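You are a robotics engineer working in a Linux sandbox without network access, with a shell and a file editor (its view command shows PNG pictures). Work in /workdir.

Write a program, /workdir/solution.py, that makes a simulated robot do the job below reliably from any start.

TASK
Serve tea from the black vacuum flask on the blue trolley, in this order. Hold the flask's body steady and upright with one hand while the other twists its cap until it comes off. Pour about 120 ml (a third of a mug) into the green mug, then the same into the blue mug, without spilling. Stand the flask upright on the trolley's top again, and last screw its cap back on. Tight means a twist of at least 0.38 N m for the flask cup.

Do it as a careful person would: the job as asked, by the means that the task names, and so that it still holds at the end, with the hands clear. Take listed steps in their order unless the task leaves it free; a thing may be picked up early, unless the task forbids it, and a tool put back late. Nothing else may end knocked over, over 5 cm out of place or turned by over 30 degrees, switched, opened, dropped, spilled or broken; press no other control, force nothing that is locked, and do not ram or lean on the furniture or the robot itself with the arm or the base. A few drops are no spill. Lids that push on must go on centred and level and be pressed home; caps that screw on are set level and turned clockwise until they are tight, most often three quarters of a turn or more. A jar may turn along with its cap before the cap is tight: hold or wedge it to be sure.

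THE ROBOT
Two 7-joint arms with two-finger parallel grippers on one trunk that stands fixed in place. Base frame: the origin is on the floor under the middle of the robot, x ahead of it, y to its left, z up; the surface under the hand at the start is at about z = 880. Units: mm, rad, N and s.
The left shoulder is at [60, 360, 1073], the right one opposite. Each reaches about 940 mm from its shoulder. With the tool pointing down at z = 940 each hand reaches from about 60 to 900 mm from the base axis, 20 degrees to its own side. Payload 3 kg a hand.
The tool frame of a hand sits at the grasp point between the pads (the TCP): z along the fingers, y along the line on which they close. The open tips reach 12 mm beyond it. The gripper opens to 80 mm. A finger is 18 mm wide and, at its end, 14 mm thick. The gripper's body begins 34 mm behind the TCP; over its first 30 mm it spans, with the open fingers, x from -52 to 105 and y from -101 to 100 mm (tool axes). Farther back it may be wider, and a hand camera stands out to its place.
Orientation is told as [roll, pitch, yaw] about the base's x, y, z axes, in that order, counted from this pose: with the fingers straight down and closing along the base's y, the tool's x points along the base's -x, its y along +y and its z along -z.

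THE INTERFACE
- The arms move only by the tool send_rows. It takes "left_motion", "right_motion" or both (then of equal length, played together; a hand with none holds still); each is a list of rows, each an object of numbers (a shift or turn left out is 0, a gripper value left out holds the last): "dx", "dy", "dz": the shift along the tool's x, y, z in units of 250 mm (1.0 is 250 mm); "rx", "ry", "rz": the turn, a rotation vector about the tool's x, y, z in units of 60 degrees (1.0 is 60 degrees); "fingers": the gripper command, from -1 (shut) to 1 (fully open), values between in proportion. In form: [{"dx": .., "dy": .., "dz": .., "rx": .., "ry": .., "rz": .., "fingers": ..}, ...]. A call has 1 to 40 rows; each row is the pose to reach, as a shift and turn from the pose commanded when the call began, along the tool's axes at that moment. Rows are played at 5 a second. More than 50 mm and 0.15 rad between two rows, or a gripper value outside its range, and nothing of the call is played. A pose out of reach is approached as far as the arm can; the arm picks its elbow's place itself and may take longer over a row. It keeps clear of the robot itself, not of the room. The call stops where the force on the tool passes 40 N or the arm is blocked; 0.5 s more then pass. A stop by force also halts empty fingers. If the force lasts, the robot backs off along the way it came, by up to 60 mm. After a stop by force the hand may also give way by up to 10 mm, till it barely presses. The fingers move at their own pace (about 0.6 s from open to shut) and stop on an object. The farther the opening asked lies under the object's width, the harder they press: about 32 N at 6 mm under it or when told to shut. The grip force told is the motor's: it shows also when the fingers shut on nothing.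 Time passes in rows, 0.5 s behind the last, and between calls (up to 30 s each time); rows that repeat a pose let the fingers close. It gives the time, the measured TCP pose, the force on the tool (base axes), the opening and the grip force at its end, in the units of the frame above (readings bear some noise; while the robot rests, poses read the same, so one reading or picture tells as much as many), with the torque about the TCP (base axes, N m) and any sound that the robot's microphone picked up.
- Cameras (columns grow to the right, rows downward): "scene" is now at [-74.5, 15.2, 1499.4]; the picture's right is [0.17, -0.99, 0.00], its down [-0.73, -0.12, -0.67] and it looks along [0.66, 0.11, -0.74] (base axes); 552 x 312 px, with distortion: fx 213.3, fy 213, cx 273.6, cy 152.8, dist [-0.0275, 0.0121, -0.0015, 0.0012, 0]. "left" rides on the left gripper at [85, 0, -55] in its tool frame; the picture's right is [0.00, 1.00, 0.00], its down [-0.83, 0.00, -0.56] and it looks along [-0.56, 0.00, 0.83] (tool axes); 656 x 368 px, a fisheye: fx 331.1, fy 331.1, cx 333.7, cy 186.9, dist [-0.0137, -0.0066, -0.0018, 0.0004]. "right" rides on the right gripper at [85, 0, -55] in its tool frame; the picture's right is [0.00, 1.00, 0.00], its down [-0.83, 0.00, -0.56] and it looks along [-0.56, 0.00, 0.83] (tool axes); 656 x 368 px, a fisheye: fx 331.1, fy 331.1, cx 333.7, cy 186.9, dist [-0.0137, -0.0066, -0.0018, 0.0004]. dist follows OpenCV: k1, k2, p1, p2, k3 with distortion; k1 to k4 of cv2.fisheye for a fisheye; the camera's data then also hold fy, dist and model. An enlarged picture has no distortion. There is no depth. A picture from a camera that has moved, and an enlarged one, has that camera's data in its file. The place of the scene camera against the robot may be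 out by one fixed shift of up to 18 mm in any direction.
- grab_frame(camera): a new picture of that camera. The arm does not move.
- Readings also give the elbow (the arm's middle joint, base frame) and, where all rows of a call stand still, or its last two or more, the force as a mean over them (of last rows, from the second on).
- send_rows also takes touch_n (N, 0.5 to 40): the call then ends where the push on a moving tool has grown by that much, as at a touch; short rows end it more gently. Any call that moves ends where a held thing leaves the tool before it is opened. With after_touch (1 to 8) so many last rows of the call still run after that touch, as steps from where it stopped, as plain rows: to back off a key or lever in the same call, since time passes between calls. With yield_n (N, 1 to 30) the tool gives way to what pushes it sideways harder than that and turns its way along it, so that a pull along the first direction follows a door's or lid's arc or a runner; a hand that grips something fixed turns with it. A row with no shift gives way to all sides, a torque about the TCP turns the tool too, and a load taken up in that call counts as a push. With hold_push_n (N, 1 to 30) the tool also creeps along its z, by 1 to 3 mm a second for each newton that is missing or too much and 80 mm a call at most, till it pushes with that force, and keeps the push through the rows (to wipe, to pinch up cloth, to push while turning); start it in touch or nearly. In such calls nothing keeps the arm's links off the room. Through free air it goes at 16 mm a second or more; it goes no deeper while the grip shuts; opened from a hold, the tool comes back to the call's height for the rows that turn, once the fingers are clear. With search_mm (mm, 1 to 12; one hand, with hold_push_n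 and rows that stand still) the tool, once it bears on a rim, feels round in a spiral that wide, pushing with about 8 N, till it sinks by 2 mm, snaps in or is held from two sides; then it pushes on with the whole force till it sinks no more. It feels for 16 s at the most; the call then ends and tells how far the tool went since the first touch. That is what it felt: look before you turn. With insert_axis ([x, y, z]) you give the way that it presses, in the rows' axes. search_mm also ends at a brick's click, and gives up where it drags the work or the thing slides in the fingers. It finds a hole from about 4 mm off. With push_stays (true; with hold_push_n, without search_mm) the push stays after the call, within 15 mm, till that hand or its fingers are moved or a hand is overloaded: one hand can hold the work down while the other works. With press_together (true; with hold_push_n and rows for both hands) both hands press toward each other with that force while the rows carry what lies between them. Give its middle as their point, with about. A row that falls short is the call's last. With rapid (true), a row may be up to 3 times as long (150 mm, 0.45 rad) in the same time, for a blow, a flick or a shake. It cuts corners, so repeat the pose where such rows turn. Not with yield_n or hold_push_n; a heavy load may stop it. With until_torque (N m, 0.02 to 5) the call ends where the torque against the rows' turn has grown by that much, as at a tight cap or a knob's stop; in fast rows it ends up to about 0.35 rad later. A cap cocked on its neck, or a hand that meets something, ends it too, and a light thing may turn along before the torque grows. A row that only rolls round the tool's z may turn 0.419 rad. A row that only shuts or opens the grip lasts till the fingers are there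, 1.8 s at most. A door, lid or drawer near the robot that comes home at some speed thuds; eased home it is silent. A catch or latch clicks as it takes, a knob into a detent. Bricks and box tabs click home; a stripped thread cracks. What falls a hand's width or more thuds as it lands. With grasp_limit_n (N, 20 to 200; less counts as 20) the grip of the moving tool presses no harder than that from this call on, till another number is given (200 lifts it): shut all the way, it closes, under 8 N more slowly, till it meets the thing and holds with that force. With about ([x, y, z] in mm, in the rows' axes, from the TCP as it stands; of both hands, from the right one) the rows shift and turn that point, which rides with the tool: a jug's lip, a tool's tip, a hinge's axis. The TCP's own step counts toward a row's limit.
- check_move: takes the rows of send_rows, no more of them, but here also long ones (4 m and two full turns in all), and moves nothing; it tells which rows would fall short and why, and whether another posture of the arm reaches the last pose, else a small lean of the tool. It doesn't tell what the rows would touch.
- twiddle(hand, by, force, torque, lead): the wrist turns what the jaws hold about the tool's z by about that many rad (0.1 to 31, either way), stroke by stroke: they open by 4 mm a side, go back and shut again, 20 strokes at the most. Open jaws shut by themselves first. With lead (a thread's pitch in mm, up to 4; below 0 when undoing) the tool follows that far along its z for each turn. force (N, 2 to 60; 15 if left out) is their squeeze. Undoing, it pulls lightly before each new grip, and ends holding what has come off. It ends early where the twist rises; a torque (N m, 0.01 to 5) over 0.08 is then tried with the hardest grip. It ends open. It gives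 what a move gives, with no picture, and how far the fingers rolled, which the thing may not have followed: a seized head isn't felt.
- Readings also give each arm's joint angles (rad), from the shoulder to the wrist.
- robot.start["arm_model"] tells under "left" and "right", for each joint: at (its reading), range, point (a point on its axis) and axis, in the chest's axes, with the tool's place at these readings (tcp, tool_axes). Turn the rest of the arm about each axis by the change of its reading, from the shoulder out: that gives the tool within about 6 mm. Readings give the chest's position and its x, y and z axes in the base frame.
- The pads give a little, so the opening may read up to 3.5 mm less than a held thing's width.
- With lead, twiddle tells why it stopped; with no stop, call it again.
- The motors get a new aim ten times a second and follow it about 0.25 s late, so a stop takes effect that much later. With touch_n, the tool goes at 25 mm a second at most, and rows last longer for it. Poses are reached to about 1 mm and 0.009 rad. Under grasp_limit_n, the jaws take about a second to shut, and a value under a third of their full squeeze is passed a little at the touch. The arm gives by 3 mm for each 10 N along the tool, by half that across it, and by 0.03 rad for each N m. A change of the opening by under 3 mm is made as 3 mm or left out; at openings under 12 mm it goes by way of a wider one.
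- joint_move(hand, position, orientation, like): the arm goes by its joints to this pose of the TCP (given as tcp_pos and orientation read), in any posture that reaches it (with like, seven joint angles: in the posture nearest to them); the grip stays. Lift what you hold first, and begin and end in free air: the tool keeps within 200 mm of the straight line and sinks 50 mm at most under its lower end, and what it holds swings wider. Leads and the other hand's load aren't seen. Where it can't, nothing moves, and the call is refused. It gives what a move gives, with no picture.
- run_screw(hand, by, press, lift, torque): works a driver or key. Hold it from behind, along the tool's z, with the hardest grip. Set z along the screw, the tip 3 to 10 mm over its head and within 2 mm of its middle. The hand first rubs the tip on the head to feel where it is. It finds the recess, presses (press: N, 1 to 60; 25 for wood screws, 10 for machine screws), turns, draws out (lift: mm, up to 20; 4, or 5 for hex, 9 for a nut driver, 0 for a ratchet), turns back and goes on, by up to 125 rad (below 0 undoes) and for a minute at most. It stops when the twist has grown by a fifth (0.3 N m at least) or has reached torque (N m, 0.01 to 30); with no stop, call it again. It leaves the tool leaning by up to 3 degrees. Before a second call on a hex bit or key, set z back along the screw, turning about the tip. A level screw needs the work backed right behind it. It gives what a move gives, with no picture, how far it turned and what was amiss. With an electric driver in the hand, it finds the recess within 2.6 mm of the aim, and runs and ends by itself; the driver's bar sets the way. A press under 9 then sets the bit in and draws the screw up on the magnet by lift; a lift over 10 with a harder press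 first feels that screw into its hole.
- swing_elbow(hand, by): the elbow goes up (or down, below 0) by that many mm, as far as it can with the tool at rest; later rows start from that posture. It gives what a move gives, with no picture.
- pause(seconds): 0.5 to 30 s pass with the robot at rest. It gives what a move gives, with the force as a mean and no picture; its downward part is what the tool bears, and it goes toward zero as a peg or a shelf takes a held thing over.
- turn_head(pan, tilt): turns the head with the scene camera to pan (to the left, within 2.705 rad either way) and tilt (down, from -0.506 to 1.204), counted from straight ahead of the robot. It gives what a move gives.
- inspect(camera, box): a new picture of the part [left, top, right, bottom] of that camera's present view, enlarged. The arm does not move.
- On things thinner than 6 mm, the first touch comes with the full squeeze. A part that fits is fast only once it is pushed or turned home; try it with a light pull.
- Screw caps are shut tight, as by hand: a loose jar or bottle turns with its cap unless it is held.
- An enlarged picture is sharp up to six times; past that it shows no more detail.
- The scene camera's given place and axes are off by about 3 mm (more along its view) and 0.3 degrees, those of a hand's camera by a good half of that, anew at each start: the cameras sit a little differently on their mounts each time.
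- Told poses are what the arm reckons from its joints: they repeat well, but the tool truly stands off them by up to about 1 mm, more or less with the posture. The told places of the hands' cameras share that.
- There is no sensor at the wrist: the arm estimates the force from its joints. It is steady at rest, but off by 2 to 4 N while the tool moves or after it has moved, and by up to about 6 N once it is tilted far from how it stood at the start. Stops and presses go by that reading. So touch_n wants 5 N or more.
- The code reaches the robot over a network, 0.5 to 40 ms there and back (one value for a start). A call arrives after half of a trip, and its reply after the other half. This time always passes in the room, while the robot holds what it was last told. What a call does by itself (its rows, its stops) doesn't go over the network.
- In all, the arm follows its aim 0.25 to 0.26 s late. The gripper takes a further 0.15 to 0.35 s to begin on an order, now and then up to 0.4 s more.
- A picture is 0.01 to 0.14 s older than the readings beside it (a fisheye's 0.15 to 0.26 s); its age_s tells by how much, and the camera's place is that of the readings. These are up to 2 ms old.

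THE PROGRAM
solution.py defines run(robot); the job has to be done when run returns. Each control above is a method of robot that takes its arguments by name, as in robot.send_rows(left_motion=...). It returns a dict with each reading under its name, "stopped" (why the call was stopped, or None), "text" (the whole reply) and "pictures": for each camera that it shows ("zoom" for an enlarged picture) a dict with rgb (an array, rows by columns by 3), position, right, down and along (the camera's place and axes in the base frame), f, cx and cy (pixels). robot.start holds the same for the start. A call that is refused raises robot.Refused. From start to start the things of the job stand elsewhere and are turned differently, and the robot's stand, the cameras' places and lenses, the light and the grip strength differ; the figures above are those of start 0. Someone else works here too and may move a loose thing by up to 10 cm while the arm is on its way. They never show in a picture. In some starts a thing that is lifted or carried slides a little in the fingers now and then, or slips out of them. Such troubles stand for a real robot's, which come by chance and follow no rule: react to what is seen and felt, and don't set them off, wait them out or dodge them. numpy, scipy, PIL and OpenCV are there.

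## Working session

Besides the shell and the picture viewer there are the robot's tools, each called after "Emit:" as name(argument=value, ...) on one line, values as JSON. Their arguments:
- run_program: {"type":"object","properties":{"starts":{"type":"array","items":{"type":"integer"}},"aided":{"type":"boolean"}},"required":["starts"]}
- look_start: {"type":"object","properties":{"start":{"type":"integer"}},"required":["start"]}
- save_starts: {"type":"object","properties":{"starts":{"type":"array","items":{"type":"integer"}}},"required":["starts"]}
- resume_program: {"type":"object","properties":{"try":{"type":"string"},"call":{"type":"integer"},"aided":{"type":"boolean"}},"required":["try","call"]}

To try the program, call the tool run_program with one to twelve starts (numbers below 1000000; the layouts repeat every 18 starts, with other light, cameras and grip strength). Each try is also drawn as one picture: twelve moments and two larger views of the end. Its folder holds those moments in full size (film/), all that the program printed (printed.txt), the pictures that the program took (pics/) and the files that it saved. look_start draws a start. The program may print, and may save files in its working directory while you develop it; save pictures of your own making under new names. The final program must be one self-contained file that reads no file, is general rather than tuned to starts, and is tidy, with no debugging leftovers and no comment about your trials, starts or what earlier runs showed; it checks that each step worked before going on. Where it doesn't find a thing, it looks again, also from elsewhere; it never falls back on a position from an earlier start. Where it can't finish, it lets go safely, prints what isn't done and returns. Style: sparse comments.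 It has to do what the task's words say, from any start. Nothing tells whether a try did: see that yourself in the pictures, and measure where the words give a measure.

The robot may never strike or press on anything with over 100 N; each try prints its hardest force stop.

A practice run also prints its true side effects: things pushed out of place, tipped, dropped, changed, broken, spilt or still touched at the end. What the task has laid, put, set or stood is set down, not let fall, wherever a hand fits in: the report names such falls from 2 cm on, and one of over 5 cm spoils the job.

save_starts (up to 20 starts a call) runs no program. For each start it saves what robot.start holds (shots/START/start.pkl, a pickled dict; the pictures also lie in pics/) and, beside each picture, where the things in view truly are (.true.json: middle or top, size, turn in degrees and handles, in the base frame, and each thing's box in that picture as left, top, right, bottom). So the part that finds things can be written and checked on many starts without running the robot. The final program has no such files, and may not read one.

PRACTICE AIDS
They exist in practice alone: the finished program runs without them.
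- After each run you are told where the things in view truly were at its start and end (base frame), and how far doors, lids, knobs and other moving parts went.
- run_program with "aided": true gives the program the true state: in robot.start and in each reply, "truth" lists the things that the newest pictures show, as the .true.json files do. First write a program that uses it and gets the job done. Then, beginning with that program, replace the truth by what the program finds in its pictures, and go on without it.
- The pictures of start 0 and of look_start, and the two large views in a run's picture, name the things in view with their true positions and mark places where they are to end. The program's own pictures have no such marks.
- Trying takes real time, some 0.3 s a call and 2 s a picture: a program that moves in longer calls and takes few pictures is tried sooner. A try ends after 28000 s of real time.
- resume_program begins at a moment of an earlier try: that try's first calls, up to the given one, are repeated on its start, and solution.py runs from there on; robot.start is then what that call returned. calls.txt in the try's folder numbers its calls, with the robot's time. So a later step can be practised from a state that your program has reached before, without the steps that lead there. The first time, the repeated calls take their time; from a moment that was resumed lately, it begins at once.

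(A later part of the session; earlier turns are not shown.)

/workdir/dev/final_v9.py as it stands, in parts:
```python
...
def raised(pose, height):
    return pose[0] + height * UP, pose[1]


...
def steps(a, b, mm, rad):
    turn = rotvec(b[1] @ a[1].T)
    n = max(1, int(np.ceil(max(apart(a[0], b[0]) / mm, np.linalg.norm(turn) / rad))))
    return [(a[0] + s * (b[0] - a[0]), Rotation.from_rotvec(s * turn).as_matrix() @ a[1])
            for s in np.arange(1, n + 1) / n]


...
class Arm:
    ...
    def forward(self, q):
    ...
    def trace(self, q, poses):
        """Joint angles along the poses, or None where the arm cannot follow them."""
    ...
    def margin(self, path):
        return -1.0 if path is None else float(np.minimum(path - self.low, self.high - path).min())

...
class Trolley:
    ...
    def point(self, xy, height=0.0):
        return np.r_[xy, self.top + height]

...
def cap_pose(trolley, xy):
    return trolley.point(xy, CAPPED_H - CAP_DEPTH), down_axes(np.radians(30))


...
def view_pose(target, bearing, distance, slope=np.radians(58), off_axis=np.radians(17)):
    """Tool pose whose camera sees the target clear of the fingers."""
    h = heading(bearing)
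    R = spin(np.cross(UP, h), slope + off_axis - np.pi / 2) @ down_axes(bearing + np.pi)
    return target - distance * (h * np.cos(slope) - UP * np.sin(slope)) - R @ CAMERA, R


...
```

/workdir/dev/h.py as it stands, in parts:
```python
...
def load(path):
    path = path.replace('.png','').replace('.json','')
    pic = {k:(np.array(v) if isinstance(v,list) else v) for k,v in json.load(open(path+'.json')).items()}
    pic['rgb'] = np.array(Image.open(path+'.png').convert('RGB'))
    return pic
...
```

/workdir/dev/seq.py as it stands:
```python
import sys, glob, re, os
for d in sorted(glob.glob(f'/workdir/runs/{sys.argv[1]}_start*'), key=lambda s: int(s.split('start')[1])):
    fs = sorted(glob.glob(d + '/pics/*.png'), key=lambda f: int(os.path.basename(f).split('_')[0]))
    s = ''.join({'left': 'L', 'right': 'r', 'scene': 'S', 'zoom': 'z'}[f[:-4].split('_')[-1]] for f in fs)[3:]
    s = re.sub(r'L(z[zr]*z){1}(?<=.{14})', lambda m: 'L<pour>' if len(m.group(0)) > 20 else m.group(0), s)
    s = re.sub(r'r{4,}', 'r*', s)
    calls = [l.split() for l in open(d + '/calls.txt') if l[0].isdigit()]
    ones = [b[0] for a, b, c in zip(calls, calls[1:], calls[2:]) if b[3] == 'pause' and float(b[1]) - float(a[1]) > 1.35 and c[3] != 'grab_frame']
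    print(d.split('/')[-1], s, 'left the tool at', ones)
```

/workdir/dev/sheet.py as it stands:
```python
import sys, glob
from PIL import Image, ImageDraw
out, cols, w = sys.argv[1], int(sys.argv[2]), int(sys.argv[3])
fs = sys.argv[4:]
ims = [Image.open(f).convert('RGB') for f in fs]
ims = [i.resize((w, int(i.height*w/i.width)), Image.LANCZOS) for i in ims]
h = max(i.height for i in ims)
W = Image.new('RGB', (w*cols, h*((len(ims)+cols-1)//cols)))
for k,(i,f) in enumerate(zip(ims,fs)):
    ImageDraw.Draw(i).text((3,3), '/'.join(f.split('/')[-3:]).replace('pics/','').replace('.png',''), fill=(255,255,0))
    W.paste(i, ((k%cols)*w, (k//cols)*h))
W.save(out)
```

```bash
cd /workdir; python3 dev/seq.py 048 2>&1 | cut -c1-260; sed -n '380,600p' runs/048_start154/calls.txt | cut -c1-200
```

```text
048_start154 SLzzLSzLrrrLr*LrrLLzLzr*Lzr*L<pour>r*Lzr*Lzr*L<pour>r*Lzr*LzrrLzrLzLzrLzLzrLzLzrLzLzrLzLzrLzLzrLzLzrLzLzrLzLzrLzLzrLzLzrLzr left the tool at []
048_start155 SLzzLSzLrrrLLzLzr*Lzr*L<pour>r*Lzr*Lzr*L<pour>r*Lzr*LzrrLzLzLLLLLLLLLr left the tool at []
048_start156 SLzzLSzLrrrLLzLzr*Lzr*L<pour>r*Lzr*Lzr*L<pour>r*Lzr*LzrrLzLzLLLLLLr left the tool at []
048_start157 SLzzLSzLrrrLLzLzr*Lzr*L<pour>r*Lzr*Lzr*L<pour>r*Lzr*LzrrLzLzLLLLLLr left the tool at []
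048_start158 SLzzLSzLrrrLLLzLzr*Lzr*L<pour>r*Lzr*Lzr*L<pour>r*Lzr*LzrrLzLzLzLzLLLLLr left the tool at ['373']
048_start159 SLzzLSzLrrrLLzLzr*Lzr*L<pour>r*Lzr*Lzr*L<pour>r*Lzr*LzrrLzLzLLLLLLr left the tool at []
048_start160 SLzzLSzLrrrLr*LrrLLzLzr*Lzr*L<pour>r*Lzr*Lzr*L<pour>r*Lzr*LzrrLzLzLLLLLr left the tool at []
048_start161 SLzzLSzLrrrLLzLzr*Lzr*L<pour>r*Lzr*Lzr*L<pour>r*Lzr*LzrrLzLzLLLLLr left the tool at []
048_start162 SLzzLSzLr*Lr*LrrLLzLzr*Lzr*L<pour>r*Lzr*Lzr*L<pour>r*Lzr*LzrrLzLzLLLLLr left the tool at []
048_start163 SLzzLSzLrrrLLzLzr*Lzr*Lzr*L<pour>r*Lzr*Lzr*L<pour>r*Lzr*LzrrLzLzLLzLzLzLzLLLLLLLr left the tool at ['382']
048_start164 SLzzLSzLrLrrrLLzLzr*Lzr*L<pour>r*Lzr*Lzr*L<pour>r*Lzr*LzrrLzLzLLLLLr left the tool at []
048_start165 SLzzLSzLrrrLLzLzr*Lzr*L<pour>r*Lzr*Lzr*L<pour>r*Lzr*LzrrLzLzLLLLLr left the tool at ['52']
380 295.7 s grab_frame
381 295.9 s inspect
382 297.8 s send_rows
383 297.9 s grab_frame
384 304.2 s send_rows
385 305.9 s send_rows
386 306.9 s pause
387 307.0 s grab_frame
388 307.0 s inspect
389 309.3 s send_rows
390 312.4 s send_rows
391 313.8 s send_rows
392 315.2 s send_rows
393 318.3 s send_rows
394 319.4 s send_rows
395 321.9 s send_rows
396 323.5 s send_rows
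397 325.4 s send_rows
398 326.4 s pause
399 326.5 s grab_frame
400 326.6 s inspect
401 328.5 s send_rows
402 328.6 s grab_frame
403 335.1 s send_rows
404 336.8 s send_rows
405 337.9 s pause
406 337.9 s grab_frame
407 337.9 s inspect
408 340.2 s send_rows
409 343.3 s send_rows
410 345.4 s send_rows
411 346.8 s send_rows
412 349.8 s send_rows
413 351.1 s send_rows
414 353.6 s send_rows
415 355.2 s send_rows
416 357.1 s send_rows
417 358.1 s pause
418 358.2 s grab_frame
419 358.3 s inspect
420 360.4 s send_rows
421 360.4 s grab_frame
422 366.4 s send_rows
423 368.3 s send_rows
424 369.4 s pause
425 369.4 s grab_frame
426 369.4 s inspect
427 371.6 s send_rows
428 374.6 s send_rows
429 376.4 s send_rows
430 377.8 s send_rows
431 380.9 s send_rows
432 382.3 s send_rows
433 384.8 s send_rows
434 386.3 s send_rows
435 388.3 s send_rows
436 389.3 s pause
437 389.3 s grab_frame
438 389.5 s inspect
439 391.4 s send_rows
440 391.4 s grab_frame
441 398.0 s send_rows
442 399.7 s send_rows
443 400.7 s pause
444 400.8 s grab_frame
445 400.8 s inspect
446 403.2 s send_rows
447 406.2 s send_rows
448 408.0 s send_rows
449 409.4 s send_rows
450 412.4 s send_rows
451 413.7 s send_rows
452 416.3 s send_rows
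453 417.8 s send_rows
454 420.5 s send_rows
455 421.5 s pause
456 421.6 s grab_frame
457 421.7 s inspect
458 424.2 s send_rows
459 424.2 s grab_frame
460 430.4 s send_rows
461 432.1 s send_rows
462 433.2 s pause
463 433.2 s grab_frame
464 433.3 s inspect
465 435.4 s send_rows
466 438.6 s send_rows
467 440.4 s send_rows
468 441.8 s send_rows
469 444.8 s send_rows
470 446.0 s send_rows
471 448.5 s send_rows
472 450.0 s send_rows
473 452.1 s send_rows
474 453.2 s pause
475 453.2 s grab_frame
476 453.4 s inspect
477 455.1 s send_rows
478 455.1 s grab_frame
479 461.7 s send_rows
480 463.6 s send_rows
481 464.6 s pause
482 464.7 s grab_frame
483 464.7 s inspect
484 466.8 s send_rows
485 470.7 s send_rows
486 472.6 s send_rows
487 474.2 s send_rows
488 477.2 s send_rows
489 478.3 s send_rows
490 480.8 s send_rows
491 482.4 s send_rows
492 484.3 s send_rows
493 485.3 s pause
494 485.4 s grab_frame
495 485.5 s inspect
496 487.3 s send_rows
497 487.4 s grab_frame
498 493.5 s send_rows
499 495.2 s send_rows
500 496.3 s pause
501 496.3 s grab_frame
502 496.4 s inspect
503 498.6 s send_rows
504 501.5 s send_rows
505 502.8 s send_rows
506 504.2 s send_rows
507 507.3 s send_rows
508 508.5 s send_rows
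509 511.0 s send_rows
510 512.5 s send_rows
511 514.5 s send_rows
512 515.5 s pause
513 515.5 s grab_frame
514 515.7 s inspect
515 517.6 s send_rows
516 517.7 s grab_frame
517 524.0 s send_rows
518 525.9 s send_rows
519 526.9 s pause
520 526.9 s grab_frame
521 527.0 s inspect
522 529.2 s send_rows
523 532.1 s send_rows
524 533.8 s send_rows
525 535.2 s send_rows
526 538.3 s send_rows
527 539.4 s send_rows
528 541.9 s send_rows
529 543.5 s send_rows
530 545.4 s send_rows
531 546.4 s pause
532 546.5 s grab_frame
533 546.6 s inspect
534 548.6 s send_rows
535 548.6 s grab_frame
536 554.8 s send_rows
537 556.5 s send_rows
538 557.5 s pause
539 557.6 s grab_frame
540 557.6 s inspect
541 559.9 s send_rows
542 562.8 s send_rows
543 564.6 s send_rows
544 566.0 s send_rows
545 569.1 s send_rows
546 570.3 s send_rows
547 572.8 s send_rows
548 574.3 s send_rows
549 576.3 s send_rows
550 577.3 s pause
551 577.3 s grab_frame
552 577.5 s inspect
553 579.4 s send_rows
554 579.4 s grab_frame
555 585.5 s send_rows
556 587.3 s send_rows
557 588.3 s pause
558 588.3 s grab_frame
559 588.4 s inspect
560 590.6 s send_rows
561 593.8 s send_rows
562 595.6 s send_rows
563 597.0 s send_rows
564 600.0 s send_rows
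565 601.4 s send_rows
566 603.9 s send_rows
567 605.6 s send_rows
568 607.5 s send_rows
569 608.5 s pause
570 608.6 s grab_frame
571 608.7 s inspect
572 610.7 s send_rows
573 610.7 s grab_frame
574 617.1 s send_rows
575 618.8 s send_rows
576 619.9 s pause
577 619.9 s grab_frame
578 620.0 s inspect
579 622.1 s send_rows
580 625.3 s send_rows
581 627.1 s send_rows
582 628.3 s send_rows
583 631.4 s send_rows
584 632.7 s send_rows
585 635.2 s send_rows
586 636.8 s send_rows
587 638.7 s send_rows
588 640.0 s send_rows
589 643.2 s send_rows
590 644.2 s pause
591 644.3 s grab_frame
592 645.7 s send_rows
593 646.4 s send_rows
594 647.1 s send_rows
```

View /workdir/runs/048_start154/film.png

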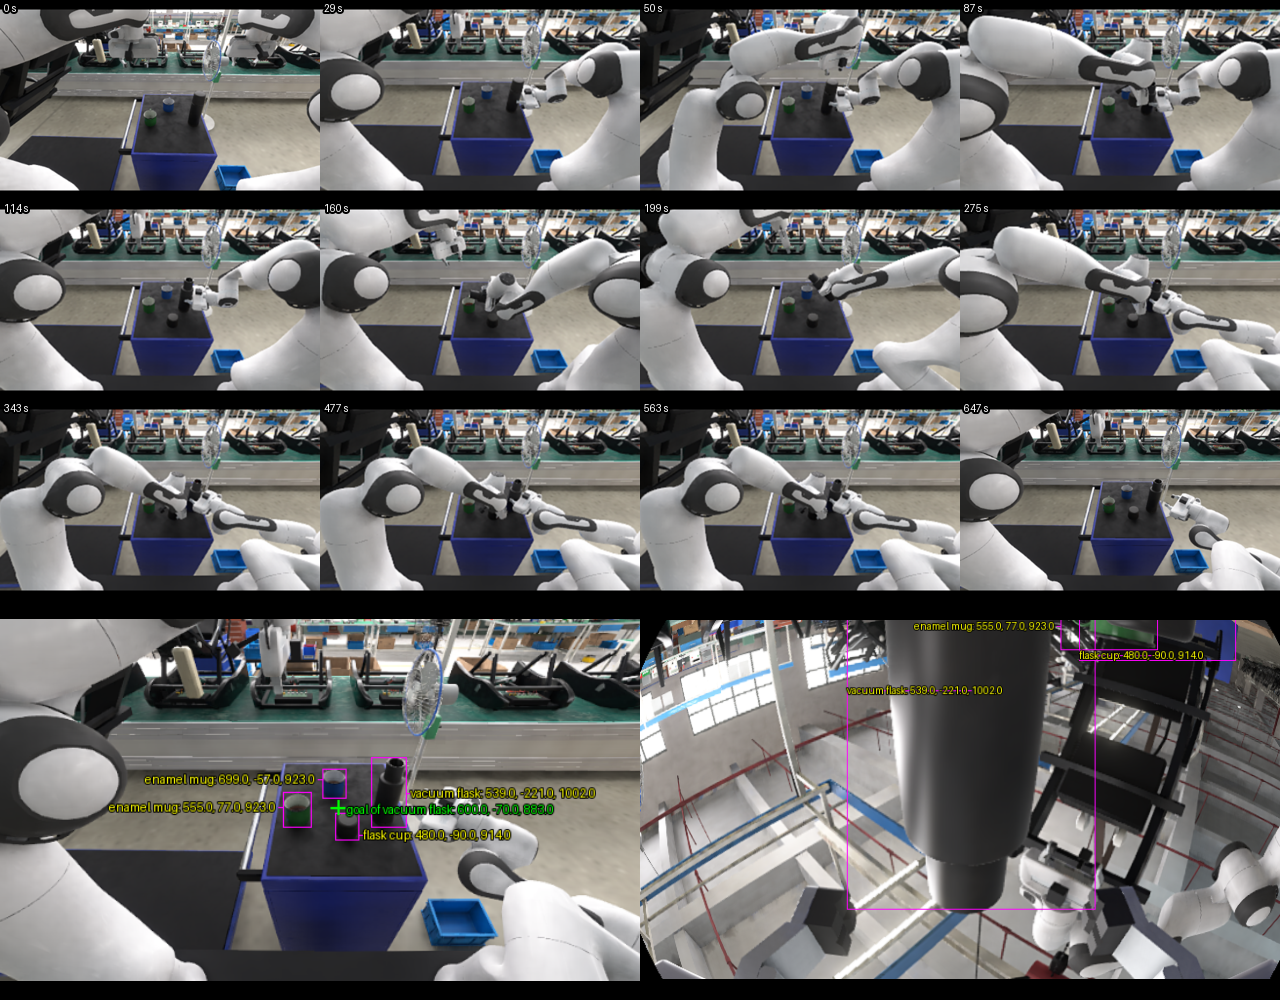

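```bash
cd /workdir; ls shots | head; cat > dev/t101.py <<'E'
import pickle, sys, numpy as np
sys.path.insert(0,'/workdir')
import importlib.util
spec=importlib.util.spec_from_file_location('s','/workdir/dev/final_v9.py'); s=importlib.util.module_from_spec(spec); spec.loader.exec_module(s)
import glob
st=pickle.load(open(sorted(glob.glob('/workdir/shots/*/start.pkl'))[0],'rb'))
arm=s.Arm(st,'left')
tr=s.Trolley(np.array([600.,-70]),0.0); tr.top=884
look=s.view_pose(tr.point(tr.centre-[45,0],40),-np.pi/2,540,1.08,0.47)
q0=np.array(st['left_joint angles'])
q=arm.trace(q0,s.steps(arm.forward(q0)[0],look,40,0.12))[-1]
print(q.round(2))
for xy in [(538,-221),(539,-221),(537,-219),(536,-221),(540,-223),(535,-215),(530,-210),(545,-225),(550,-230),(560,-240)]:
    seat=s.cap_pose(tr,np.array(xy,float))
    p=arm.trace(q,[s.raised(seat,100),s.raised(seat,50),seat])
    print(xy, round(arm.margin(p),3), None if p is None else p[0].round(2))
E
python3 dev/t101.py; python3 dev/sheet.py dev/o.png 2 800 runs/048_start154/film/0[5678]_*.png
```

```text
0
1
10
11
12
13
14
15
16
17
[ 0.27  0.12  0.24  1.2  -0.01  1.81 -1.07]
(538, -221) -1.0 None
(539, -221) -1.0 None
(537, -219) -1.0 None
(536, -221) -1.0 None
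(540, -223) -1.0 None
(535, -215) -1.0 None
(530, -210) -1.0 None
(545, -225) -1.0 None
(550, -230) -1.0 None
(560, -240) -1.0 None
```

View /workdir/dev/o.png

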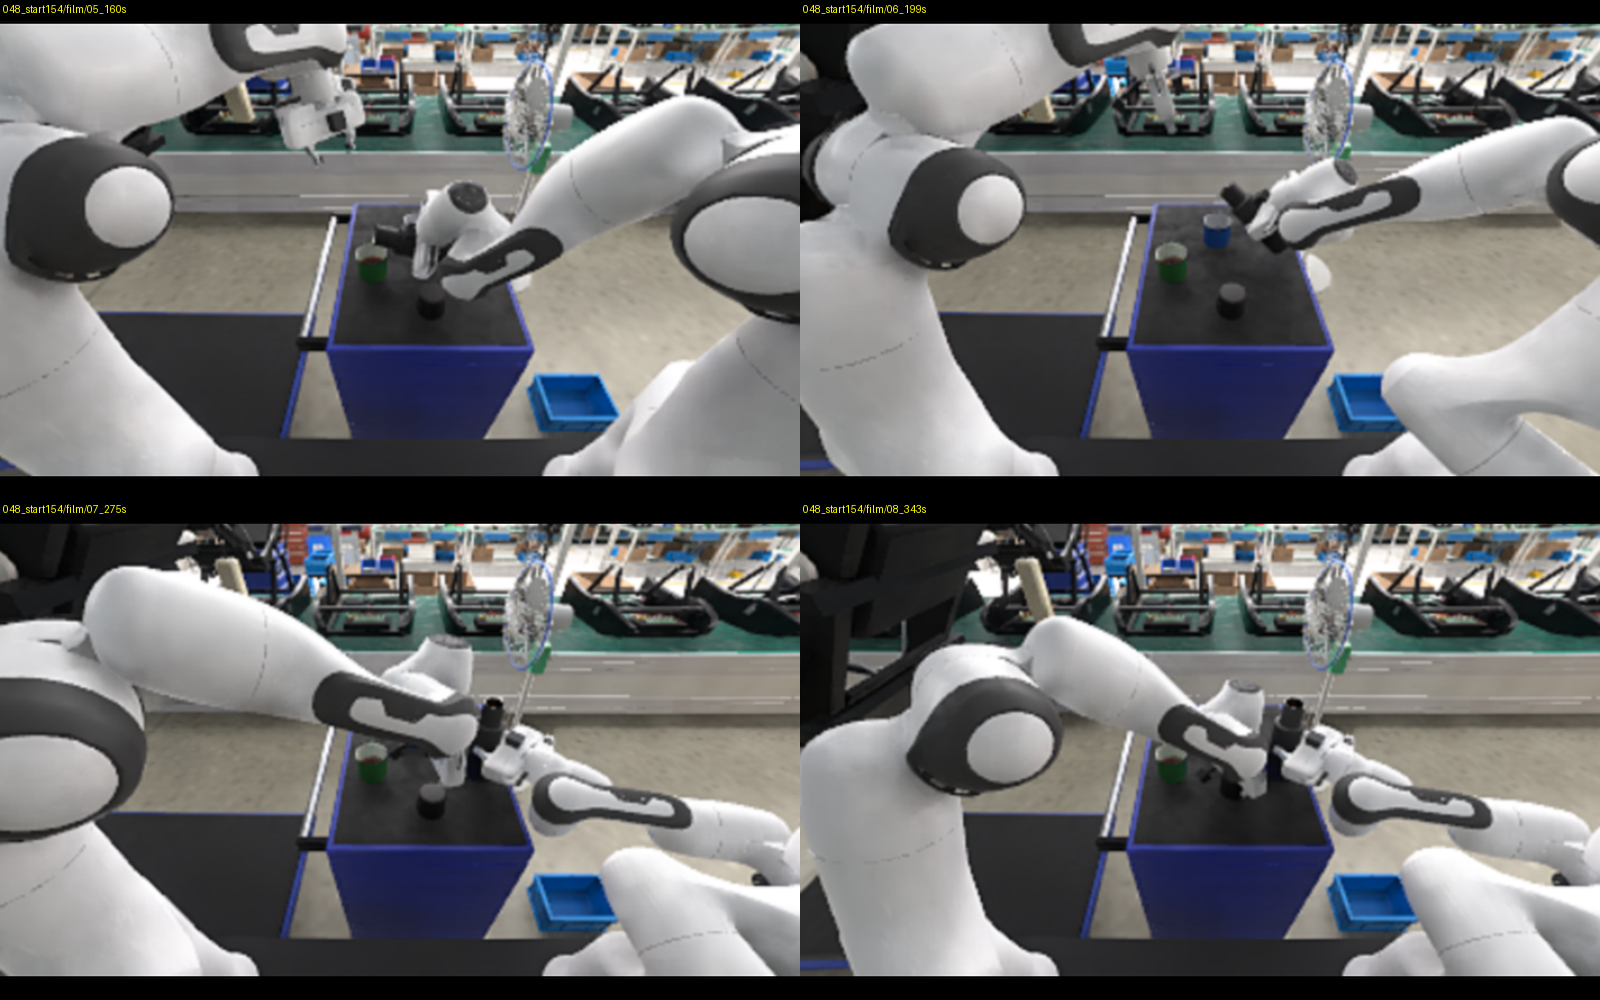

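```bash
cd /workdir; sh dev/build.sh dev; cat dev/src/z_spy.py
```

```text
1767 solution.py


# ---- development wrapper
import pickle as _pickle, traceback as _tb
np.set_printoptions(precision=2, suppress=True, linewidth=200)
_out = open('dev.txt', 'w')
def _say(*a): print(*a, file=_out); _out.flush()
class Spy:
    def __init__(self, robot):
        self.r = robot; self.start = robot.start; self.Refused = robot.Refused
        self.n = 0; self.last = {}; self.rel = {}; self.log = []; self.t = 0
        self.note('start', robot.start, {})
    def __getattr__(self, name):
        def f(**a):
            r = getattr(self.r, name)(**a); self.n += 1
            self.note(name, r, a)
            return r
        return f
    def note(self, name, r, a):
        if r.get('stopped'): _say(f'      #{self.n} {name} t={r.get("t")} STOP', r['stopped'][:120])
        for l in r['text'].split('\n'):
            if not l.startswith(('left','right','chest','head','t:','stopped','truth','hardest','stops so')) and l.strip() and name not in ('grab_frame', 'inspect', 'start'): _say(f'      #{self.n} TEXT', l[:200])
        if 'left_tcp_pos' not in r: return
        self.t = r['t']
        self.log.append({k: v for k, v in r.items() if k not in ('pictures', 'text', 'arm_model')} | {'n': self.n, 'call': name, 'args': a})
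        T = r.get('truth') or []
        ms = [t for t in T if t['name'] == 'enamel mug']
        for t in T:
            if 'centre' not in t: continue
            key = t['name']
            if key == 'enamel mug':
                if len(ms) != 2: continue
                key += str(ms.index(t))
            c = np.array(t['centre'])
            hand = {'vacuum flask': 'right', 'flask cup': 'left'}.get(key)
            if hand and r[hand + '_gripper_force'] > 5 and 55 < r[hand + '_opening'] < 76:
                R = Rotation.from_euler('xyz', r[hand + '_orientation']).as_matrix() @ HOME_AXES; rel = R.T @ (c - r[hand + '_tcp_pos'])
                if key not in self.rel or np.linalg.norm(rel - self.rel[key]) > 2.5:
                    _say(f'      #{self.n} t={r["t"]} HELD {key} {rel} tilt {t.get("tilt")} at {c} open {r[hand + "_opening"]} force {r[hand + "_gripper_force"]}'); self.rel[key] = rel
                self.last[key] = c
            else:
                self.rel.pop(key, None)
                if key not in self.last or np.linalg.norm(c - self.last[key]) > 4:
                    _say(f'      #{self.n} t={r["t"]} {"MOVED" if key in self.last else "AT"} {key} {self.last.get(key)} -> {c} yaw {t.get("yaw")} tilt {t.get("tilt")}; L {r["left_tcp_pos"]} R {r["right_tcp_pos"]}'); self.last[key] = c
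_spy = [None]
def _fmt(v):
    if isinstance(v, (float, np.floating)): return f'{v:.2f}'
    if isinstance(v, (tuple, list)): return '(' + ', '.join(map(_fmt, v[:4])) + ')'
    if isinstance(v, dict): return '{' + ', '.join(f'{k}: {_fmt(x)}' for k, x in v.items()) + '}'
    if isinstance(v, Pour): return f'Pour{np.degrees([v.bearing, v.hand_side])}'
    if isinstance(v, np.ndarray) and v.shape == (3, 3): return f'az {np.degrees(bearing_of(v[:, 0])):.0f} bank {np.degrees(np.arcsin(v[2, 1])):.0f}'
    if isinstance(v, np.ndarray) and v.ndim > 1: return '..'
    return str(v)
def _wrap(f, name, enter=False):
    def g(*a, **k):
        if enter: _say(f'#{_spy[0].n} t={_spy[0].t} > {name}')
        try: r = f(*a, **k)
        except Exception as e:
            if enter: _say(f'#{_spy[0].n} ! {name} {e!r}')
            raise
        if name == 'flask_slide' and (r is None or abs(r) <= 6): return r
        if not enter or r is not None: _say(f'   #{_spy[0].n} t={_spy[0].t} {name} = {_fmt(r)}')
        return r
    return g
for _n in ('mount_shift', 'trolley_in', 'mugs_in', 'flask_from_above', 'flask_ahead', 'flask_slide', 'cap_hangs_low', 'plan_grasp', 'plan_stand', 'plan_pour', 'plan_view', 'cap_in', 'plan_cap_place', 'handle_in'):
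    globals()[_n] = _wrap(globals()[_n], _n)
_ci = cap_in; _fc = fit_cap; _fits = []
def fit_cap(*a):
    r = _fc(*a); _fits.append(r[0]); return r
def cap_in(pic, guess, top):
    g = _fits[-1:]; _fits.clear(); r = _ci(pic, guess, top); _say('      guess', guess, np.array(g), 'scores', np.array(_fits[1::2])); _fits.clear(); return r
_fh = flask_in_hand; _fl = [None]
def flask_in_hand(pic, tool, play):
    r = _fh(pic, tool, play); v = None if r is None else np.r_[r[0], 60*r[1]]
    if v is None or _fl[0] is None or np.abs(v - _fl[0]).max() > 1.5: _say(f'   #{_spy[0].n} t={_spy[0].t} flask_in_hand = {_fmt(r)}'); _fl[0] = v
    return r
_ts = stream_step
def stream_step(amount, rate, last):
    s = _ts(amount, rate, last); R = Rotation.from_euler('xyz', _spy[0].log[-1]['right_orientation']).as_matrix() @ HOME_AXES
    _say(f'   #{_spy[0].n} t={_spy[0].t} tilt {np.degrees(np.arccos(-R[2, 0])):.1f} ml {amount:.0f} rate {rate:.0f} step {s:.2f}'); return s
for _n in ('find_trolley', 'take_flask', 'reach_for_flask', 'close_on_flask', 'carry', 'put_down', 'stand_nearby', 'stand_flask', 'twist_off', 'seat_cap', 'twist_on', 'fill', 'pour_portion', 'let_run', 'clear_left', 'clear_right', 'lower_cap', 'fetch_cap', 'find_cap', 'pick_cap', 'right_cap', 'grip_for_cap', 'note_handles', 'make_room', 'lift_off_neck', 'cap_from_neck', 'lift_cap', 'bring_cap', 'grip_on_neck'):
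    setattr(TeaService, _n, _wrap(getattr(TeaService, _n), _n, True))
_fm = TeaService.take_flask
def _take(self):
    _say('top', self.trolley.top); return _fm(self)
TeaService.take_flask = _take
_run = run
def run(robot):
    _spy[0] = spy = Spy(robot)
    try: _run(spy)
    except Exception:
        _say(_tb.format_exc()); raise
    finally: _pickle.dump(spy.log, open('log.pkl', 'wb'))
```

Emit:
run_program(starts=[154])

```text
start 154: the program ran to its end; ended at 336 s after 409 calls; force stops 0; side effects: none; picture: runs/049_start154/film.png
truly, at the start (base frame, mm): vacuum flask middle [538.0, -221.0, 1002.0], turned 152.0 degrees; enamel mug middle [555.0, 77.0, 923.0], turned 3.0 degrees; enamel mug middle [699.0, -57.0, 923.0], turned -10.0 degrees; hoist trolley top top [600.0, -70.0, 883.0], turned 90.0 degrees; flask cup middle [538.0, -221.0, 1102.0], turned 152.0 degrees
truly, at the end (base frame, mm): vacuum flask middle [498.0, -200.0, 1002.0], turned 146.0 degrees; enamel mug middle [555.0, 77.0, 923.0], turned 3.0 degrees; enamel mug middle [699.0, -57.0, 923.0], turned -10.0 degrees; hoist trolley top top [600.0, -70.0, 883.0], turned 90.0 degrees; flask cup middle [498.0, -200.0, 1102.0], turned -108.0 degrees
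The green mug: 124 ml
The blue mug: 120 ml
Cap: turned 347 degrees, up to 0.62 N m
Tea is served.
```

```bash
cd /workdir; grep -v "tilt .* ml\|flask_in_hand\|guess" runs/049_start154/dev.txt | cut -c1-170 | sed -n 1,140p; python3 - <<'E'
import pickle, numpy as np
np.set_printoptions(precision=2, suppress=True, linewidth=200)
L=pickle.load(open('/workdir/runs/049_start154/log.pkl','rb'))
last=None
for r in L:
    e=np.array(r['right_elbow'])
    if last is None or np.linalg.norm(e-last)>25:
        print(r['n'], r['t'], r['call'], e, np.array(r['right_joint angles']), np.array(r['right_tcp_pos'])); last=e
E
```

```text
   #0 t=0.0 mount_shift = [-0.8  1.1  0.4]
   #0 t=0.0 mount_shift = [ 0.1 -1.1  1.7]
#0 t=0.0 > find_trolley
   #3 t=2.5 trolley_in = ([591. -75.], 0.00)
   #7 t=8.2 trolley_in = ([599. -70.], 0.00)
   #7 t=8.2 mugs_in = {blue: [683.01 -54.26 959.2 ], green: [539.18  76.62 959.2 ]}
   #11 t=9.8 mugs_in = {green: [539.29  77.75 964.82], blue: [681.29 -51.74 964.82]}
top 885.6179980223053
#11 t=9.8 > take_flask
   #14 t=11.0 flask_from_above = [ 515.   -223.    885.62]
#14 t=11.0 > reach_for_flask
   #14 t=11.0 plan_grasp = (1.57, 210.00)
   #18 t=17.4 mugs_in = {green: [539.32  77.69 964.82], blue: [681.26 -51.43 964.82]}
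   #21 t=20.5 flask_ahead = [ 540.5  -216.75  885.62]
   #25 t=24.2 flask_ahead = [ 539.5  -219.25  885.62]
#27 t=28.0 > close_on_flask
   #31 t=31.4 close_on_flask = True
   #31 t=31.4 reach_for_flask = [ 539.5  -219.25  885.62]
#31 t=31.4 > stand_flask
   #33 t=32.5 mugs_in = {green: [539.2   77.8  964.82], blue: [681.15 -51.5  964.82]}
   #34 t=32.5 plan_stand = ([ 518.94 -180.31  885.62], az 90 bank 0)
#34 t=32.5 > carry
   #42 t=37.2 carry = True
   #44 t=38.2 mugs_in = {green: [539.27  77.76 964.82], blue: [681.18 -51.77 964.82]}
#44 t=38.2 > put_down
      #47 send_rows t=41.3 STOP stopped in row 7 (right hand): the force on the tool changed by as much as was asked; the commanded pose now lies on the
      #48 send_rows t=42.3 STOP stopped in row 2 (right hand): the force on the tool changed by as much as was asked; the commanded pose now lies on the
#49 t=43.4 > close_on_flask
   #53 t=47.2 close_on_flask = True
   #53 t=47.2 plan_view = (-2.27, ([ 599.97  150.09 1219.79], az 50 bank 0))
   #53 t=47.2 plan_pour = (Pour[ 90. -30.], ..)
   #53 t=47.2 plan_view = (-1.75, ([ 697.58   41.23 1219.79], az 80 bank 0))
   #53 t=47.2 plan_pour = (Pour[30. 45.], ..)
   #53 t=47.2 plan_cap_place = ([418.9  -60.28], 1.57)
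#56 t=54.6 > twist_off
#57 t=55.8 > grip_on_neck
   #59 t=58.4 grip_on_neck = True
#65 t=69.8 > grip_on_neck
   #67 t=71.9 grip_on_neck = True
#70 t=77.1 > lift_off_neck
#70 t=77.1 > lift_cap
   #72 t=79.8 cap_hangs_low = False
   #72 t=79.8 lift_cap = True
#73 t=82.0 > lower_cap
      #75 send_rows t=94.0 STOP stopped in row 30 (left hand): the force on the tool changed by as much as was asked; the commanded pose now lies on the
   #76 t=95.3 lower_cap = True
#76 t=95.3 > find_cap
   #81 t=102.3 mugs_in = {green: [539.17  77.91 964.82], blue: [681.53 -51.68 964.82]}
   #82 t=102.3 cap_in = ([420.3  -58.88 917.12], [0. 0. 1.])
   #82 t=102.3 find_cap = True
#83 t=104.2 > fill
   #85 t=105.2 mugs_in = {blue: [681.5  -51.4  964.82], green: [539.5   77.94 964.82]}
   #86 t=105.2 cap_in = ([420.3  -58.28 917.12], [0. 0. 1.])
   #87 t=105.2 plan_view = (-2.27, ([ 600.2   150.28 1219.79], az 50 bank 0))
   #87 t=105.2 plan_pour = (Pour[ 90. -30.], ..)
#87 t=105.2 > carry
   #101 t=114.5 carry = True
   #103 t=115.5 mugs_in = {green: [539.42  77.93 964.82], blue: [681.47 -51.35 964.82]}
   #104 t=115.5 cap_in = ([420.3  -58.88 917.12], [0. 0. 1.])
#104 t=115.5 > carry
   #118 t=124.5 carry = True
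   #118 t=124.5 plan_view = (-2.27, ([ 600.2   150.28 1219.79], az 50 bank 0))
   #121 t=127.6 mugs_in = {blue: [683.13 -50.46 964.82], green: [541.73  78.64 964.82]}
#121 t=127.6 > pour_portion
#122 t=127.6 > let_run
   #193 t=156.2 let_run = Pour[ 90. -30.]
   #198 t=161.3 pour_portion = 124.45
#199 t=163.4 > carry
   #213 t=172.0 carry = True
#213 t=172.0 > fill
   #215 t=173.0 mugs_in = {blue: [681.22 -51.51 964.82], green: [539.36  77.88 964.82]}
   #216 t=173.0 cap_in = ([420.3  -58.28 917.12], [0. 0. 1.])
   #217 t=173.0 plan_view = (-1.75, ([ 697.61   41.49 1219.79], az 80 bank 0))
   #217 t=173.0 plan_pour = (Pour[30. 45.], ..)
#217 t=173.0 > carry
   #225 t=179.2 carry = True
   #227 t=180.2 mugs_in = {blue: [681.17 -51.5  964.82], green: [539.32  77.86 964.82]}
   #228 t=180.2 cap_in = ([420.3  -58.88 917.12], [0. 0. 1.])
#228 t=180.2 > carry
   #242 t=189.7 carry = True
   #242 t=189.7 plan_view = (-1.75, ([ 697.61   41.49 1219.79], az 80 bank 0))
   #245 t=192.7 mugs_in = {blue: [683.74 -50.7  964.82], green: [542.72  77.71 964.82]}
#245 t=192.7 > pour_portion
#246 t=192.7 > let_run
   #254 t=195.0 flask_slide = -7.00
   #313 t=218.3 let_run = Pour[30. 45.]
   #318 t=223.8 pour_portion = 119.75
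#319 t=225.6 > carry
   #333 t=233.8 carry = True
#333 t=233.8 > stand_flask
   #335 t=234.8 mugs_in = {green: [539.45  78.12 964.82], blue: [681.22 -50.95 964.82]}
   #336 t=234.8 cap_in = ([420.9  -58.28 917.12], [0. 0. 1.])
   #337 t=234.8 plan_stand = ([ 498.94 -200.31  885.62], az 90 bank 0)
#337 t=234.8 > carry
   #343 t=240.0 carry = True
   #345 t=241.1 mugs_in = {green: [539.46  78.04 964.82], blue: [681.13 -51.27 964.82]}
   #346 t=241.1 cap_in = ([420.3  -58.88 917.12], [0. 0. 1.])
#346 t=241.1 > put_down
      #349 send_rows t=245.2 STOP stopped in row 8 (right hand): the force on the tool changed by as much as was asked; the commanded pose now lies on the
      #350 send_rows t=246.2 STOP stopped in row 2 (right hand): the force on the tool changed by as much as was asked; the commanded pose now lies on the
#351 t=248.3 > close_on_flask
   #356 t=253.8 close_on_flask = True
#356 t=253.8 > fetch_cap
#356 t=253.8 > find_cap
   #359 t=255.6 mugs_in = {green: [539.45  77.76 964.82], blue: [681.33 -51.34 964.82]}
   #360 t=255.6 cap_in = ([420.9  -58.88 917.12], [0. 0. 1.])
   #360 t=255.6 find_cap = True
#360 t=255.6 > grip_for_cap
   #360 t=255.6 grip_for_cap = ([420.9  -58.88 922.62], az 90 bank 0)
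#360 t=255.6 > grip_for_cap
   #360 t=255.6 grip_for_cap = ([420.9  -58.88 922.62], az 90 bank 0)
#360 t=255.6 > pick_cap
#360 t=255.6 > grip_for_cap
   #360 t=255.6 grip_for_cap = ([420.9  -58.88 922.62], az 90 bank 0)
   #365 t=262.1 cap_in = ([419.5  -61.28 917.12], [0. 0. 1.])
   #368 t=269.0 pick_cap = ([419.5  -61.28 922.62], az 90 bank 0)
#368 t=269.0 > bring_cap
   #370 t=270.7 cap_hangs_low = False
   #372 t=272.5 cap_hangs_low = False
   #374 t=274.3 cap_hangs_low = False
   #376 t=276.1 cap_hangs_low = False
   #378 t=277.3 cap_hangs_low = False
   #378 t=277.3 bring_cap = True
#378 t=277.3 > seat_cap
      #382 send_rows t=283.8 STOP stopped in row 14 (left hand): the force on the tool changed by as much as was asked; the commanded pose now lies on the
      #383 send_rows t=290.7 STOP stopped in row 5 (left hand): it sank and bears again, or is held from two sides; the commanded pose is now the measured
      #383 TEXT the left tool went since the first touch: [-1.5, -2.2, -46.3]
#383 t=290.7 > grip_on_neck
   #386 t=294.4 grip_on_neck = True
   #386 t=294.4 seat_cap = True
#386 t=294.4 > twist_on
#389 t=307.5 > grip_on_neck
   #391 t=310.3 grip_on_neck = True
      #392 send_rows t=315.2 STOP stopped in row 20 (left hand): the torque grew by the amount asked; the commanded pose is now the measured one
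   #400 t=322.7 twist_on = True
#400 t=322.7 > clear_left
#404 t=328.6 > clear_right
   #409 t=335.7 flask_ahead = [ 499.76 -198.3   886.32]
0 0.0 start [  85.  -364.  1399.1] [-0.06 -0.18 -0.03  1.65 -0.    1.67 -0.09] [ 545.5 -405.4 1311.3]
4 3.9 send_rows [  56.  -360.9 1400. ] [-0.05 -0.27 -0.02  1.69 -0.    1.72 -0.08] [ 510.9 -394.7 1330.2]
15 14.8 joint_move [ 124.9 -410.1 1388.9] [-0.25 -0.   -0.4   1.93  1.31  2.17 -2.01] [ 514.3 -438.4 1295.5]
16 16.4 send_rows [ 170.1 -422.  1373.9] [-0.26  0.15 -0.39  2.06  1.19  2.11 -2.33] [ 515.8 -438.7 1155.2]
19 19.5 send_rows [ 243.1 -443.  1330. ] [-0.28  0.42 -0.36  2.08  1.14  2.03 -2.62] [ 515.  -438.2 1006. ]
22 22.4 send_rows [ 229. -398. 1350.] [-0.12  0.31 -0.21  2.24  1.33  1.8  -2.58] [ 539.3 -297.3 1005.2]
36 34.1 send_rows [ 209.1 -377.1 1363. ] [-0.04  0.22 -0.14  2.31  1.44  1.7  -2.54] [ 538.8 -226.1 1021.8]
40 36.3 send_rows [ 188.1 -366.  1373.1] [ 0.01  0.15 -0.09  2.4   1.51  1.62 -2.55] [ 519.6 -184.9 1026.5]
95 111.2 send_rows [ 156.9 -355.  1384.9] [ 0.07  0.05 -0.03  2.55  1.86  1.4  -2.62] [ 528.5 -158.1 1024. ]
106 117.7 send_rows [ 122.1 -342.  1393.1] [ 0.18 -0.06  0.09  2.58  2.21  1.06 -2.72] [ 537.  -118.5 1027.3]
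116 123.4 send_rows [ 129.1 -308.  1388. ] [ 0.35  0.01  0.31  2.32  1.96  0.18 -2.55] [ 537.2  -50.3 1018.1]
207 167.8 send_rows [ 107. -333. 1395.] [ 0.43 -0.09  0.06  2.44  2.01  0.47 -2.52] [ 537.6  -88.2 1029.5]
223 178.3 send_rows [ 110.  -359.  1395.9] [ 0.27 -0.1  -0.14  2.62  1.8   1.15 -2.52] [ 506.6 -155.4 1023.2]
236 186.2 send_rows [ 141.  -343.  1388.8] [ 0.29  0.   -0.08  2.35  1.38  0.99 -1.81] [ 551.  -130.4 1027.3]
240 188.4 send_rows [ 170.9 -330.9 1378.9] [ 0.3   0.1  -0.07  2.21  1.16  1.02 -1.46] [ 572.6 -117.4 1017.9]
249 194.0 send_rows [ 195.8 -324.2 1367.9] [ 0.31  0.19 -0.08  2.1   1.    1.08 -1.24] [ 581.9 -116.3 1001.7]
264 200.2 send_rows [ 219.9 -315.9 1354. ] [ 0.32  0.28 -0.1   1.94  0.78  1.32 -0.87] [ 577.5 -118.8 1003.7]
288 209.1 send_rows [ 243.1 -309.9 1338.9] [ 0.32  0.36 -0.11  1.79  0.7   1.49 -0.67] [ 579.3 -117.2 1008.8]
318 223.8 send_rows [ 192.  -325.1 1370. ] [ 0.29  0.18 -0.05  2.11  1.04  1.06 -1.29] [ 587.  -112.1 1009.8]
323 227.9 send_rows [ 155.1 -337.9 1384.9] [ 0.27  0.05 -0.04  2.27  1.25  1.   -1.62] [ 564.9 -123.3 1028.4]
327 230.3 send_rows [ 125. -348. 1393.] [ 0.25 -0.05 -0.06  2.42  1.48  1.   -1.96] [ 540.7 -137.4 1034.4]
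343 240.0 send_rows [ 146.1 -368.  1388. ] [ 0.12  0.01 -0.21  2.47  1.39  1.49 -2.49] [ 499.2 -206.5 1028.6]
354 251.2 send_rows [ 193.9 -366.9 1371. ] [ 0.08  0.17 -0.21  2.44  1.48  1.67 -2.62] [ 499.3 -205.7 1004.7]
406 332.7 send_rows [ 204.  -390.2 1365.1] [-0.04  0.22 -0.3   2.38  1.32  1.79 -2.62] [ 499.5 -289.  1006. ]
409 335.7 send_rows [ 125.1 -398.9 1391. ] [-0.13 -0.02 -0.38  2.27  1.24  1.95 -2.31] [ 500.  -360.1 1155.9]
```

```bash
cd /workdir; awk '$1>=225 && $1<=380' runs/048_start154/calls.txt | awk '{printf "%s:%s:%s  ", $1,$2,substr($4,1,6)} END {print ""}'; ls runs/048_start154/pics | sed -n 1,2000p | tr '\n' ' ' | sed 's/\.json//g; s/\.png//g' | tr ' ' '\n' | uniq | tr '\n' ' ' | cut -c1-5000; cat dev/e22.py; cat dev/mk.sh
```

```text
225:183.3:grab_f  226:184.5:send_r  227:184.5:grab_f  228:185.6:send_r  229:186.6:pause  230:186.7:grab_f  231:186.8:inspec  232:188.0:grab_f  233:189.1:send_r  234:189.1:grab_f  235:190.2:send_r  236:190.2:grab_f  237:191.3:send_r  238:191.3:grab_f  239:192.4:send_r  240:192.4:grab_f  241:193.5:send_r  242:193.6:grab_f  243:194.6:send_r  244:194.7:grab_f  245:195.7:send_r  246:197.9:send_r  247:199.0:pause  248:199.0:grab_f  249:199.2:inspec  250:199.2:inspec  251:199.3:grab_f  252:200.3:send_r  253:200.3:inspec  254:200.4:grab_f  255:201.5:send_r  256:201.5:inspec  257:201.6:grab_f  258:202.7:send_r  259:202.8:inspec  260:202.8:grab_f  261:203.8:send_r  262:203.8:inspec  263:203.9:grab_f  264:204.8:send_r  265:204.9:inspec  266:204.9:grab_f  267:205.9:send_r  268:205.9:inspec  269:206.0:grab_f  270:207.1:send_r  271:207.2:inspec  272:207.2:grab_f  273:208.2:send_r  274:208.2:inspec  275:208.3:grab_f  276:209.3:send_r  277:209.3:inspec  278:209.4:grab_f  279:210.4:send_r  280:210.4:inspec  281:210.5:grab_f  282:211.5:send_r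  283:211.5:inspec  284:211.6:grab_f  285:212.6:send_r  286:212.6:inspec  287:212.7:grab_f  288:213.7:send_r  289:213.7:inspec  290:213.8:grab_f  291:214.7:send_r  292:214.8:inspec  293:214.8:grab_f  294:215.8:send_r  295:215.8:inspec  296:215.9:grab_f  297:216.9:send_r  298:216.9:inspec  299:217.7:send_r  300:217.7:inspec  301:218.5:send_r  302:218.5:inspec  303:219.3:send_r  304:219.3:inspec  305:220.1:send_r  306:220.1:inspec  307:220.9:send_r  308:220.9:inspec  309:221.7:send_r  310:221.7:inspec  311:222.5:send_r  312:222.5:inspec  313:223.3:send_r  314:223.3:inspec  315:224.5:send_r  316:226.0:pause  317:226.1:grab_f  318:226.2:inspec  319:228.9:send_r  320:231.0:send_r  321:231.0:grab_f  322:232.1:send_r  323:232.2:grab_f  324:233.3:send_r  325:233.3:grab_f  326:234.4:send_r  327:234.4:grab_f  328:235.5:send_r  329:235.5:grab_f  330:236.6:send_r  331:236.7:grab_f  332:237.8:send_r  333:237.8:grab_f  334:238.9:send_r  335:239.9:pause  336:239.9:grab_f  337:240.1:inspec  338:241.1:grab_f  339:245.3:grab_f  340:246.4:send_r  341:246.5:grab_f  342:247.6:send_r  343:247.6:grab_f  344:248.7:send_r  345:248.7:grab_f  346:249.6:send_r  347:250.7:pause  348:250.7:grab_f  349:250.9:inspec  350:251.9:grab_f  351:252.8:send_r  352:255.0:send_r  353:256.0:send_r  354:257.1:send_r  355:258.2:pause  356:258.2:grab_f  357:259.1:send_r  358:260.9:send_r  359:261.7:send_r  360:262.7:pause  361:262.7:grab_f  362:262.9:inspec  363:265.1:send_r  364:265.2:grab_f  365:271.9:send_r  366:273.6:send_r  367:274.7:pause  368:274.7:grab_f  369:274.7:inspec  370:276.8:send_r  371:279.8:send_r  372:281.6:send_r  373:284.2:send_r  374:287.3:send_r  375:288.4:send_r  376:290.9:send_r  377:292.5:send_r  378:294.6:send_r  379:295.7:pause  380:295.7:grab_f  
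000_left 000_right 000_scene 003_scene 008_left 009_zoom 010_zoom 012_left 014_scene 015_zoom 020_left 023_right 027_right 032_right 036_left 037_right 038_right 040_right 043_right 045_right 048_left 049_right 056_right 084_left 098_left 099_zoom 103_left 104_zoom 105_right 106_right 108_right 110_right 113_right 115_right 117_right 119_right 122_left 123_zoom 124_right 127_right 129_right 131_right 133_right 135_right 138_right 142_left 143_zoom 144_zoom 145_right 147_zoom 148_right 151_zoom 152_right 154_zoom 155_right 157_zoom 158_right 160_zoom 161_right 163_zoom 164_right 166_zoom 167_right 169_zoom 170_right 173_zoom 174_right 176_zoom 177_right 179_zoom 180_right 182_zoom 183_right 185_zoom 186_right 188_zoom 189_right 191_zoom 192_right 195_zoom 196_right 198_zoom 200_zoom 202_zoom 204_zoom 206_zoom 208_zoom 209_right 211_zoom 213_zoom 215_zoom 219_right 220_zoom 223_right 225_right 228_right 230_right 232_right 234_right 236_right 239_left 240_zoom 241_right 242_right 245_right 247_right 249_right 251_right 253_right 256_left 257_zoom 258_right 261_right 263_right 265_right 267_right 269_right 271_right 275_left 276_zoom 278_zoom 279_right 281_zoom 282_right 284_zoom 285_right 287_zoom 288_right 290_zoom 291_right 293_zoom 294_right 296_zoom 297_right 299_zoom 300_right 302_zoom 303_right 305_zoom 306_right 309_zoom 310_right 312_zoom 313_right 315_zoom 316_right 318_zoom 319_right 321_zoom 322_right 324_zoom 325_right 327_zoom 329_zoom 331_zoom 333_zoom 335_zoom 337_zoom 340_zoom 342_zoom 344_zoom 347_right 348_zoom 351_right 353_right 355_right 358_right 360_right 362_right 364_right 367_left 368_zoom 369_right 370_right 372_right 375_right 377_right 380_left 381_zoom 382_right 388_right 394_left 395_zoom 397_right 401_left 403_zoom 415_left 416_zoom 418_right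 423_left 424_zoom 436_left 437_zoom 439_right 443_left 444_zoom 456_left 457_zoom 459_right 464_left 465_zoom 477_left 478_zoom 480_right 484_left 485_zoom 497_left 498_zoom 500_right 505_left 506_zoom 518_left 519_zoom 521_right 525_left 526_zoom 538_left 539_zoom 541_right 545_left 546_zoom 558_left 559_zoom 561_right 565_left 566_zoom 578_left 579_zoom 581_right 585_left 586_zoom 598_left 599_zoom 601_right 605_left 606_zoom 618_left 619_zoom 621_right 625_left 626_zoom 640_right 


def run(robot):
    job = TeaService.__new__(TeaService)
    job.robot, job.now, job.mounts = robot, robot.start, {}
    job.arms = {hand: Arm(robot.start, hand) for hand in ("left", "right")}
    job.hold, job.steepest, job.levels = Hold(), 0.0, []
    job.flask_lifted = job.in_corner = False
    trolley = job.trolley = Trolley(np.array([600.0, -19.0]), 0.0)
    trolley.top = job.pose("right")[0][2] - GRIP_H
    job.lookout = view_pose(trolley.point(trolley.centre - [45, 0], 40), -np.pi / 2, 540, 1.08, 0.47)
    job.home, job.cap_loose = job.flask()[0][:2], True
    print(job.note_things(), trolley.things, trolley.cap_axis, trolley.top)
    print(job.joints("left"), job.joints("right"))
    arm, q, xy = job.arms["left"], job.joints("left"), trolley.things["cap"]
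    for az in wrapped(bearing_of(trolley.cap_axis) + np.array([0, np.pi])):
        g = cap_grip(trolley, xy, az)
        path = arm.trace(q, [aloft(trolley, g), raised(g, 115), g])
        print(np.degrees(az), 'gap', trolley.gap(placed(HAND_SKIN, g), but="cap"), 'lying gap', trolley.gap(placed(HAND_SKIN, cap_grip(trolley, xy, az, True)), but="cap"), 'margin', arm.margin(path),
              'ball', None if path is None else ball_gap(np.vstack([arm.balls(j) for j in path]), np.vstack([job.right_side(), trolley.overhead()])))
    print(job.azimuth_for_cap())
#!/bin/sh
# mk.sh test.py : library + spy + a test's run()
cd /workdir/dev/src
cat a_*.py b_*.py c_*.py d_*.py > ../../solution.py
cat ../$1 >> ../../solution.py
cat z_*.py >> ../../solution.py
```

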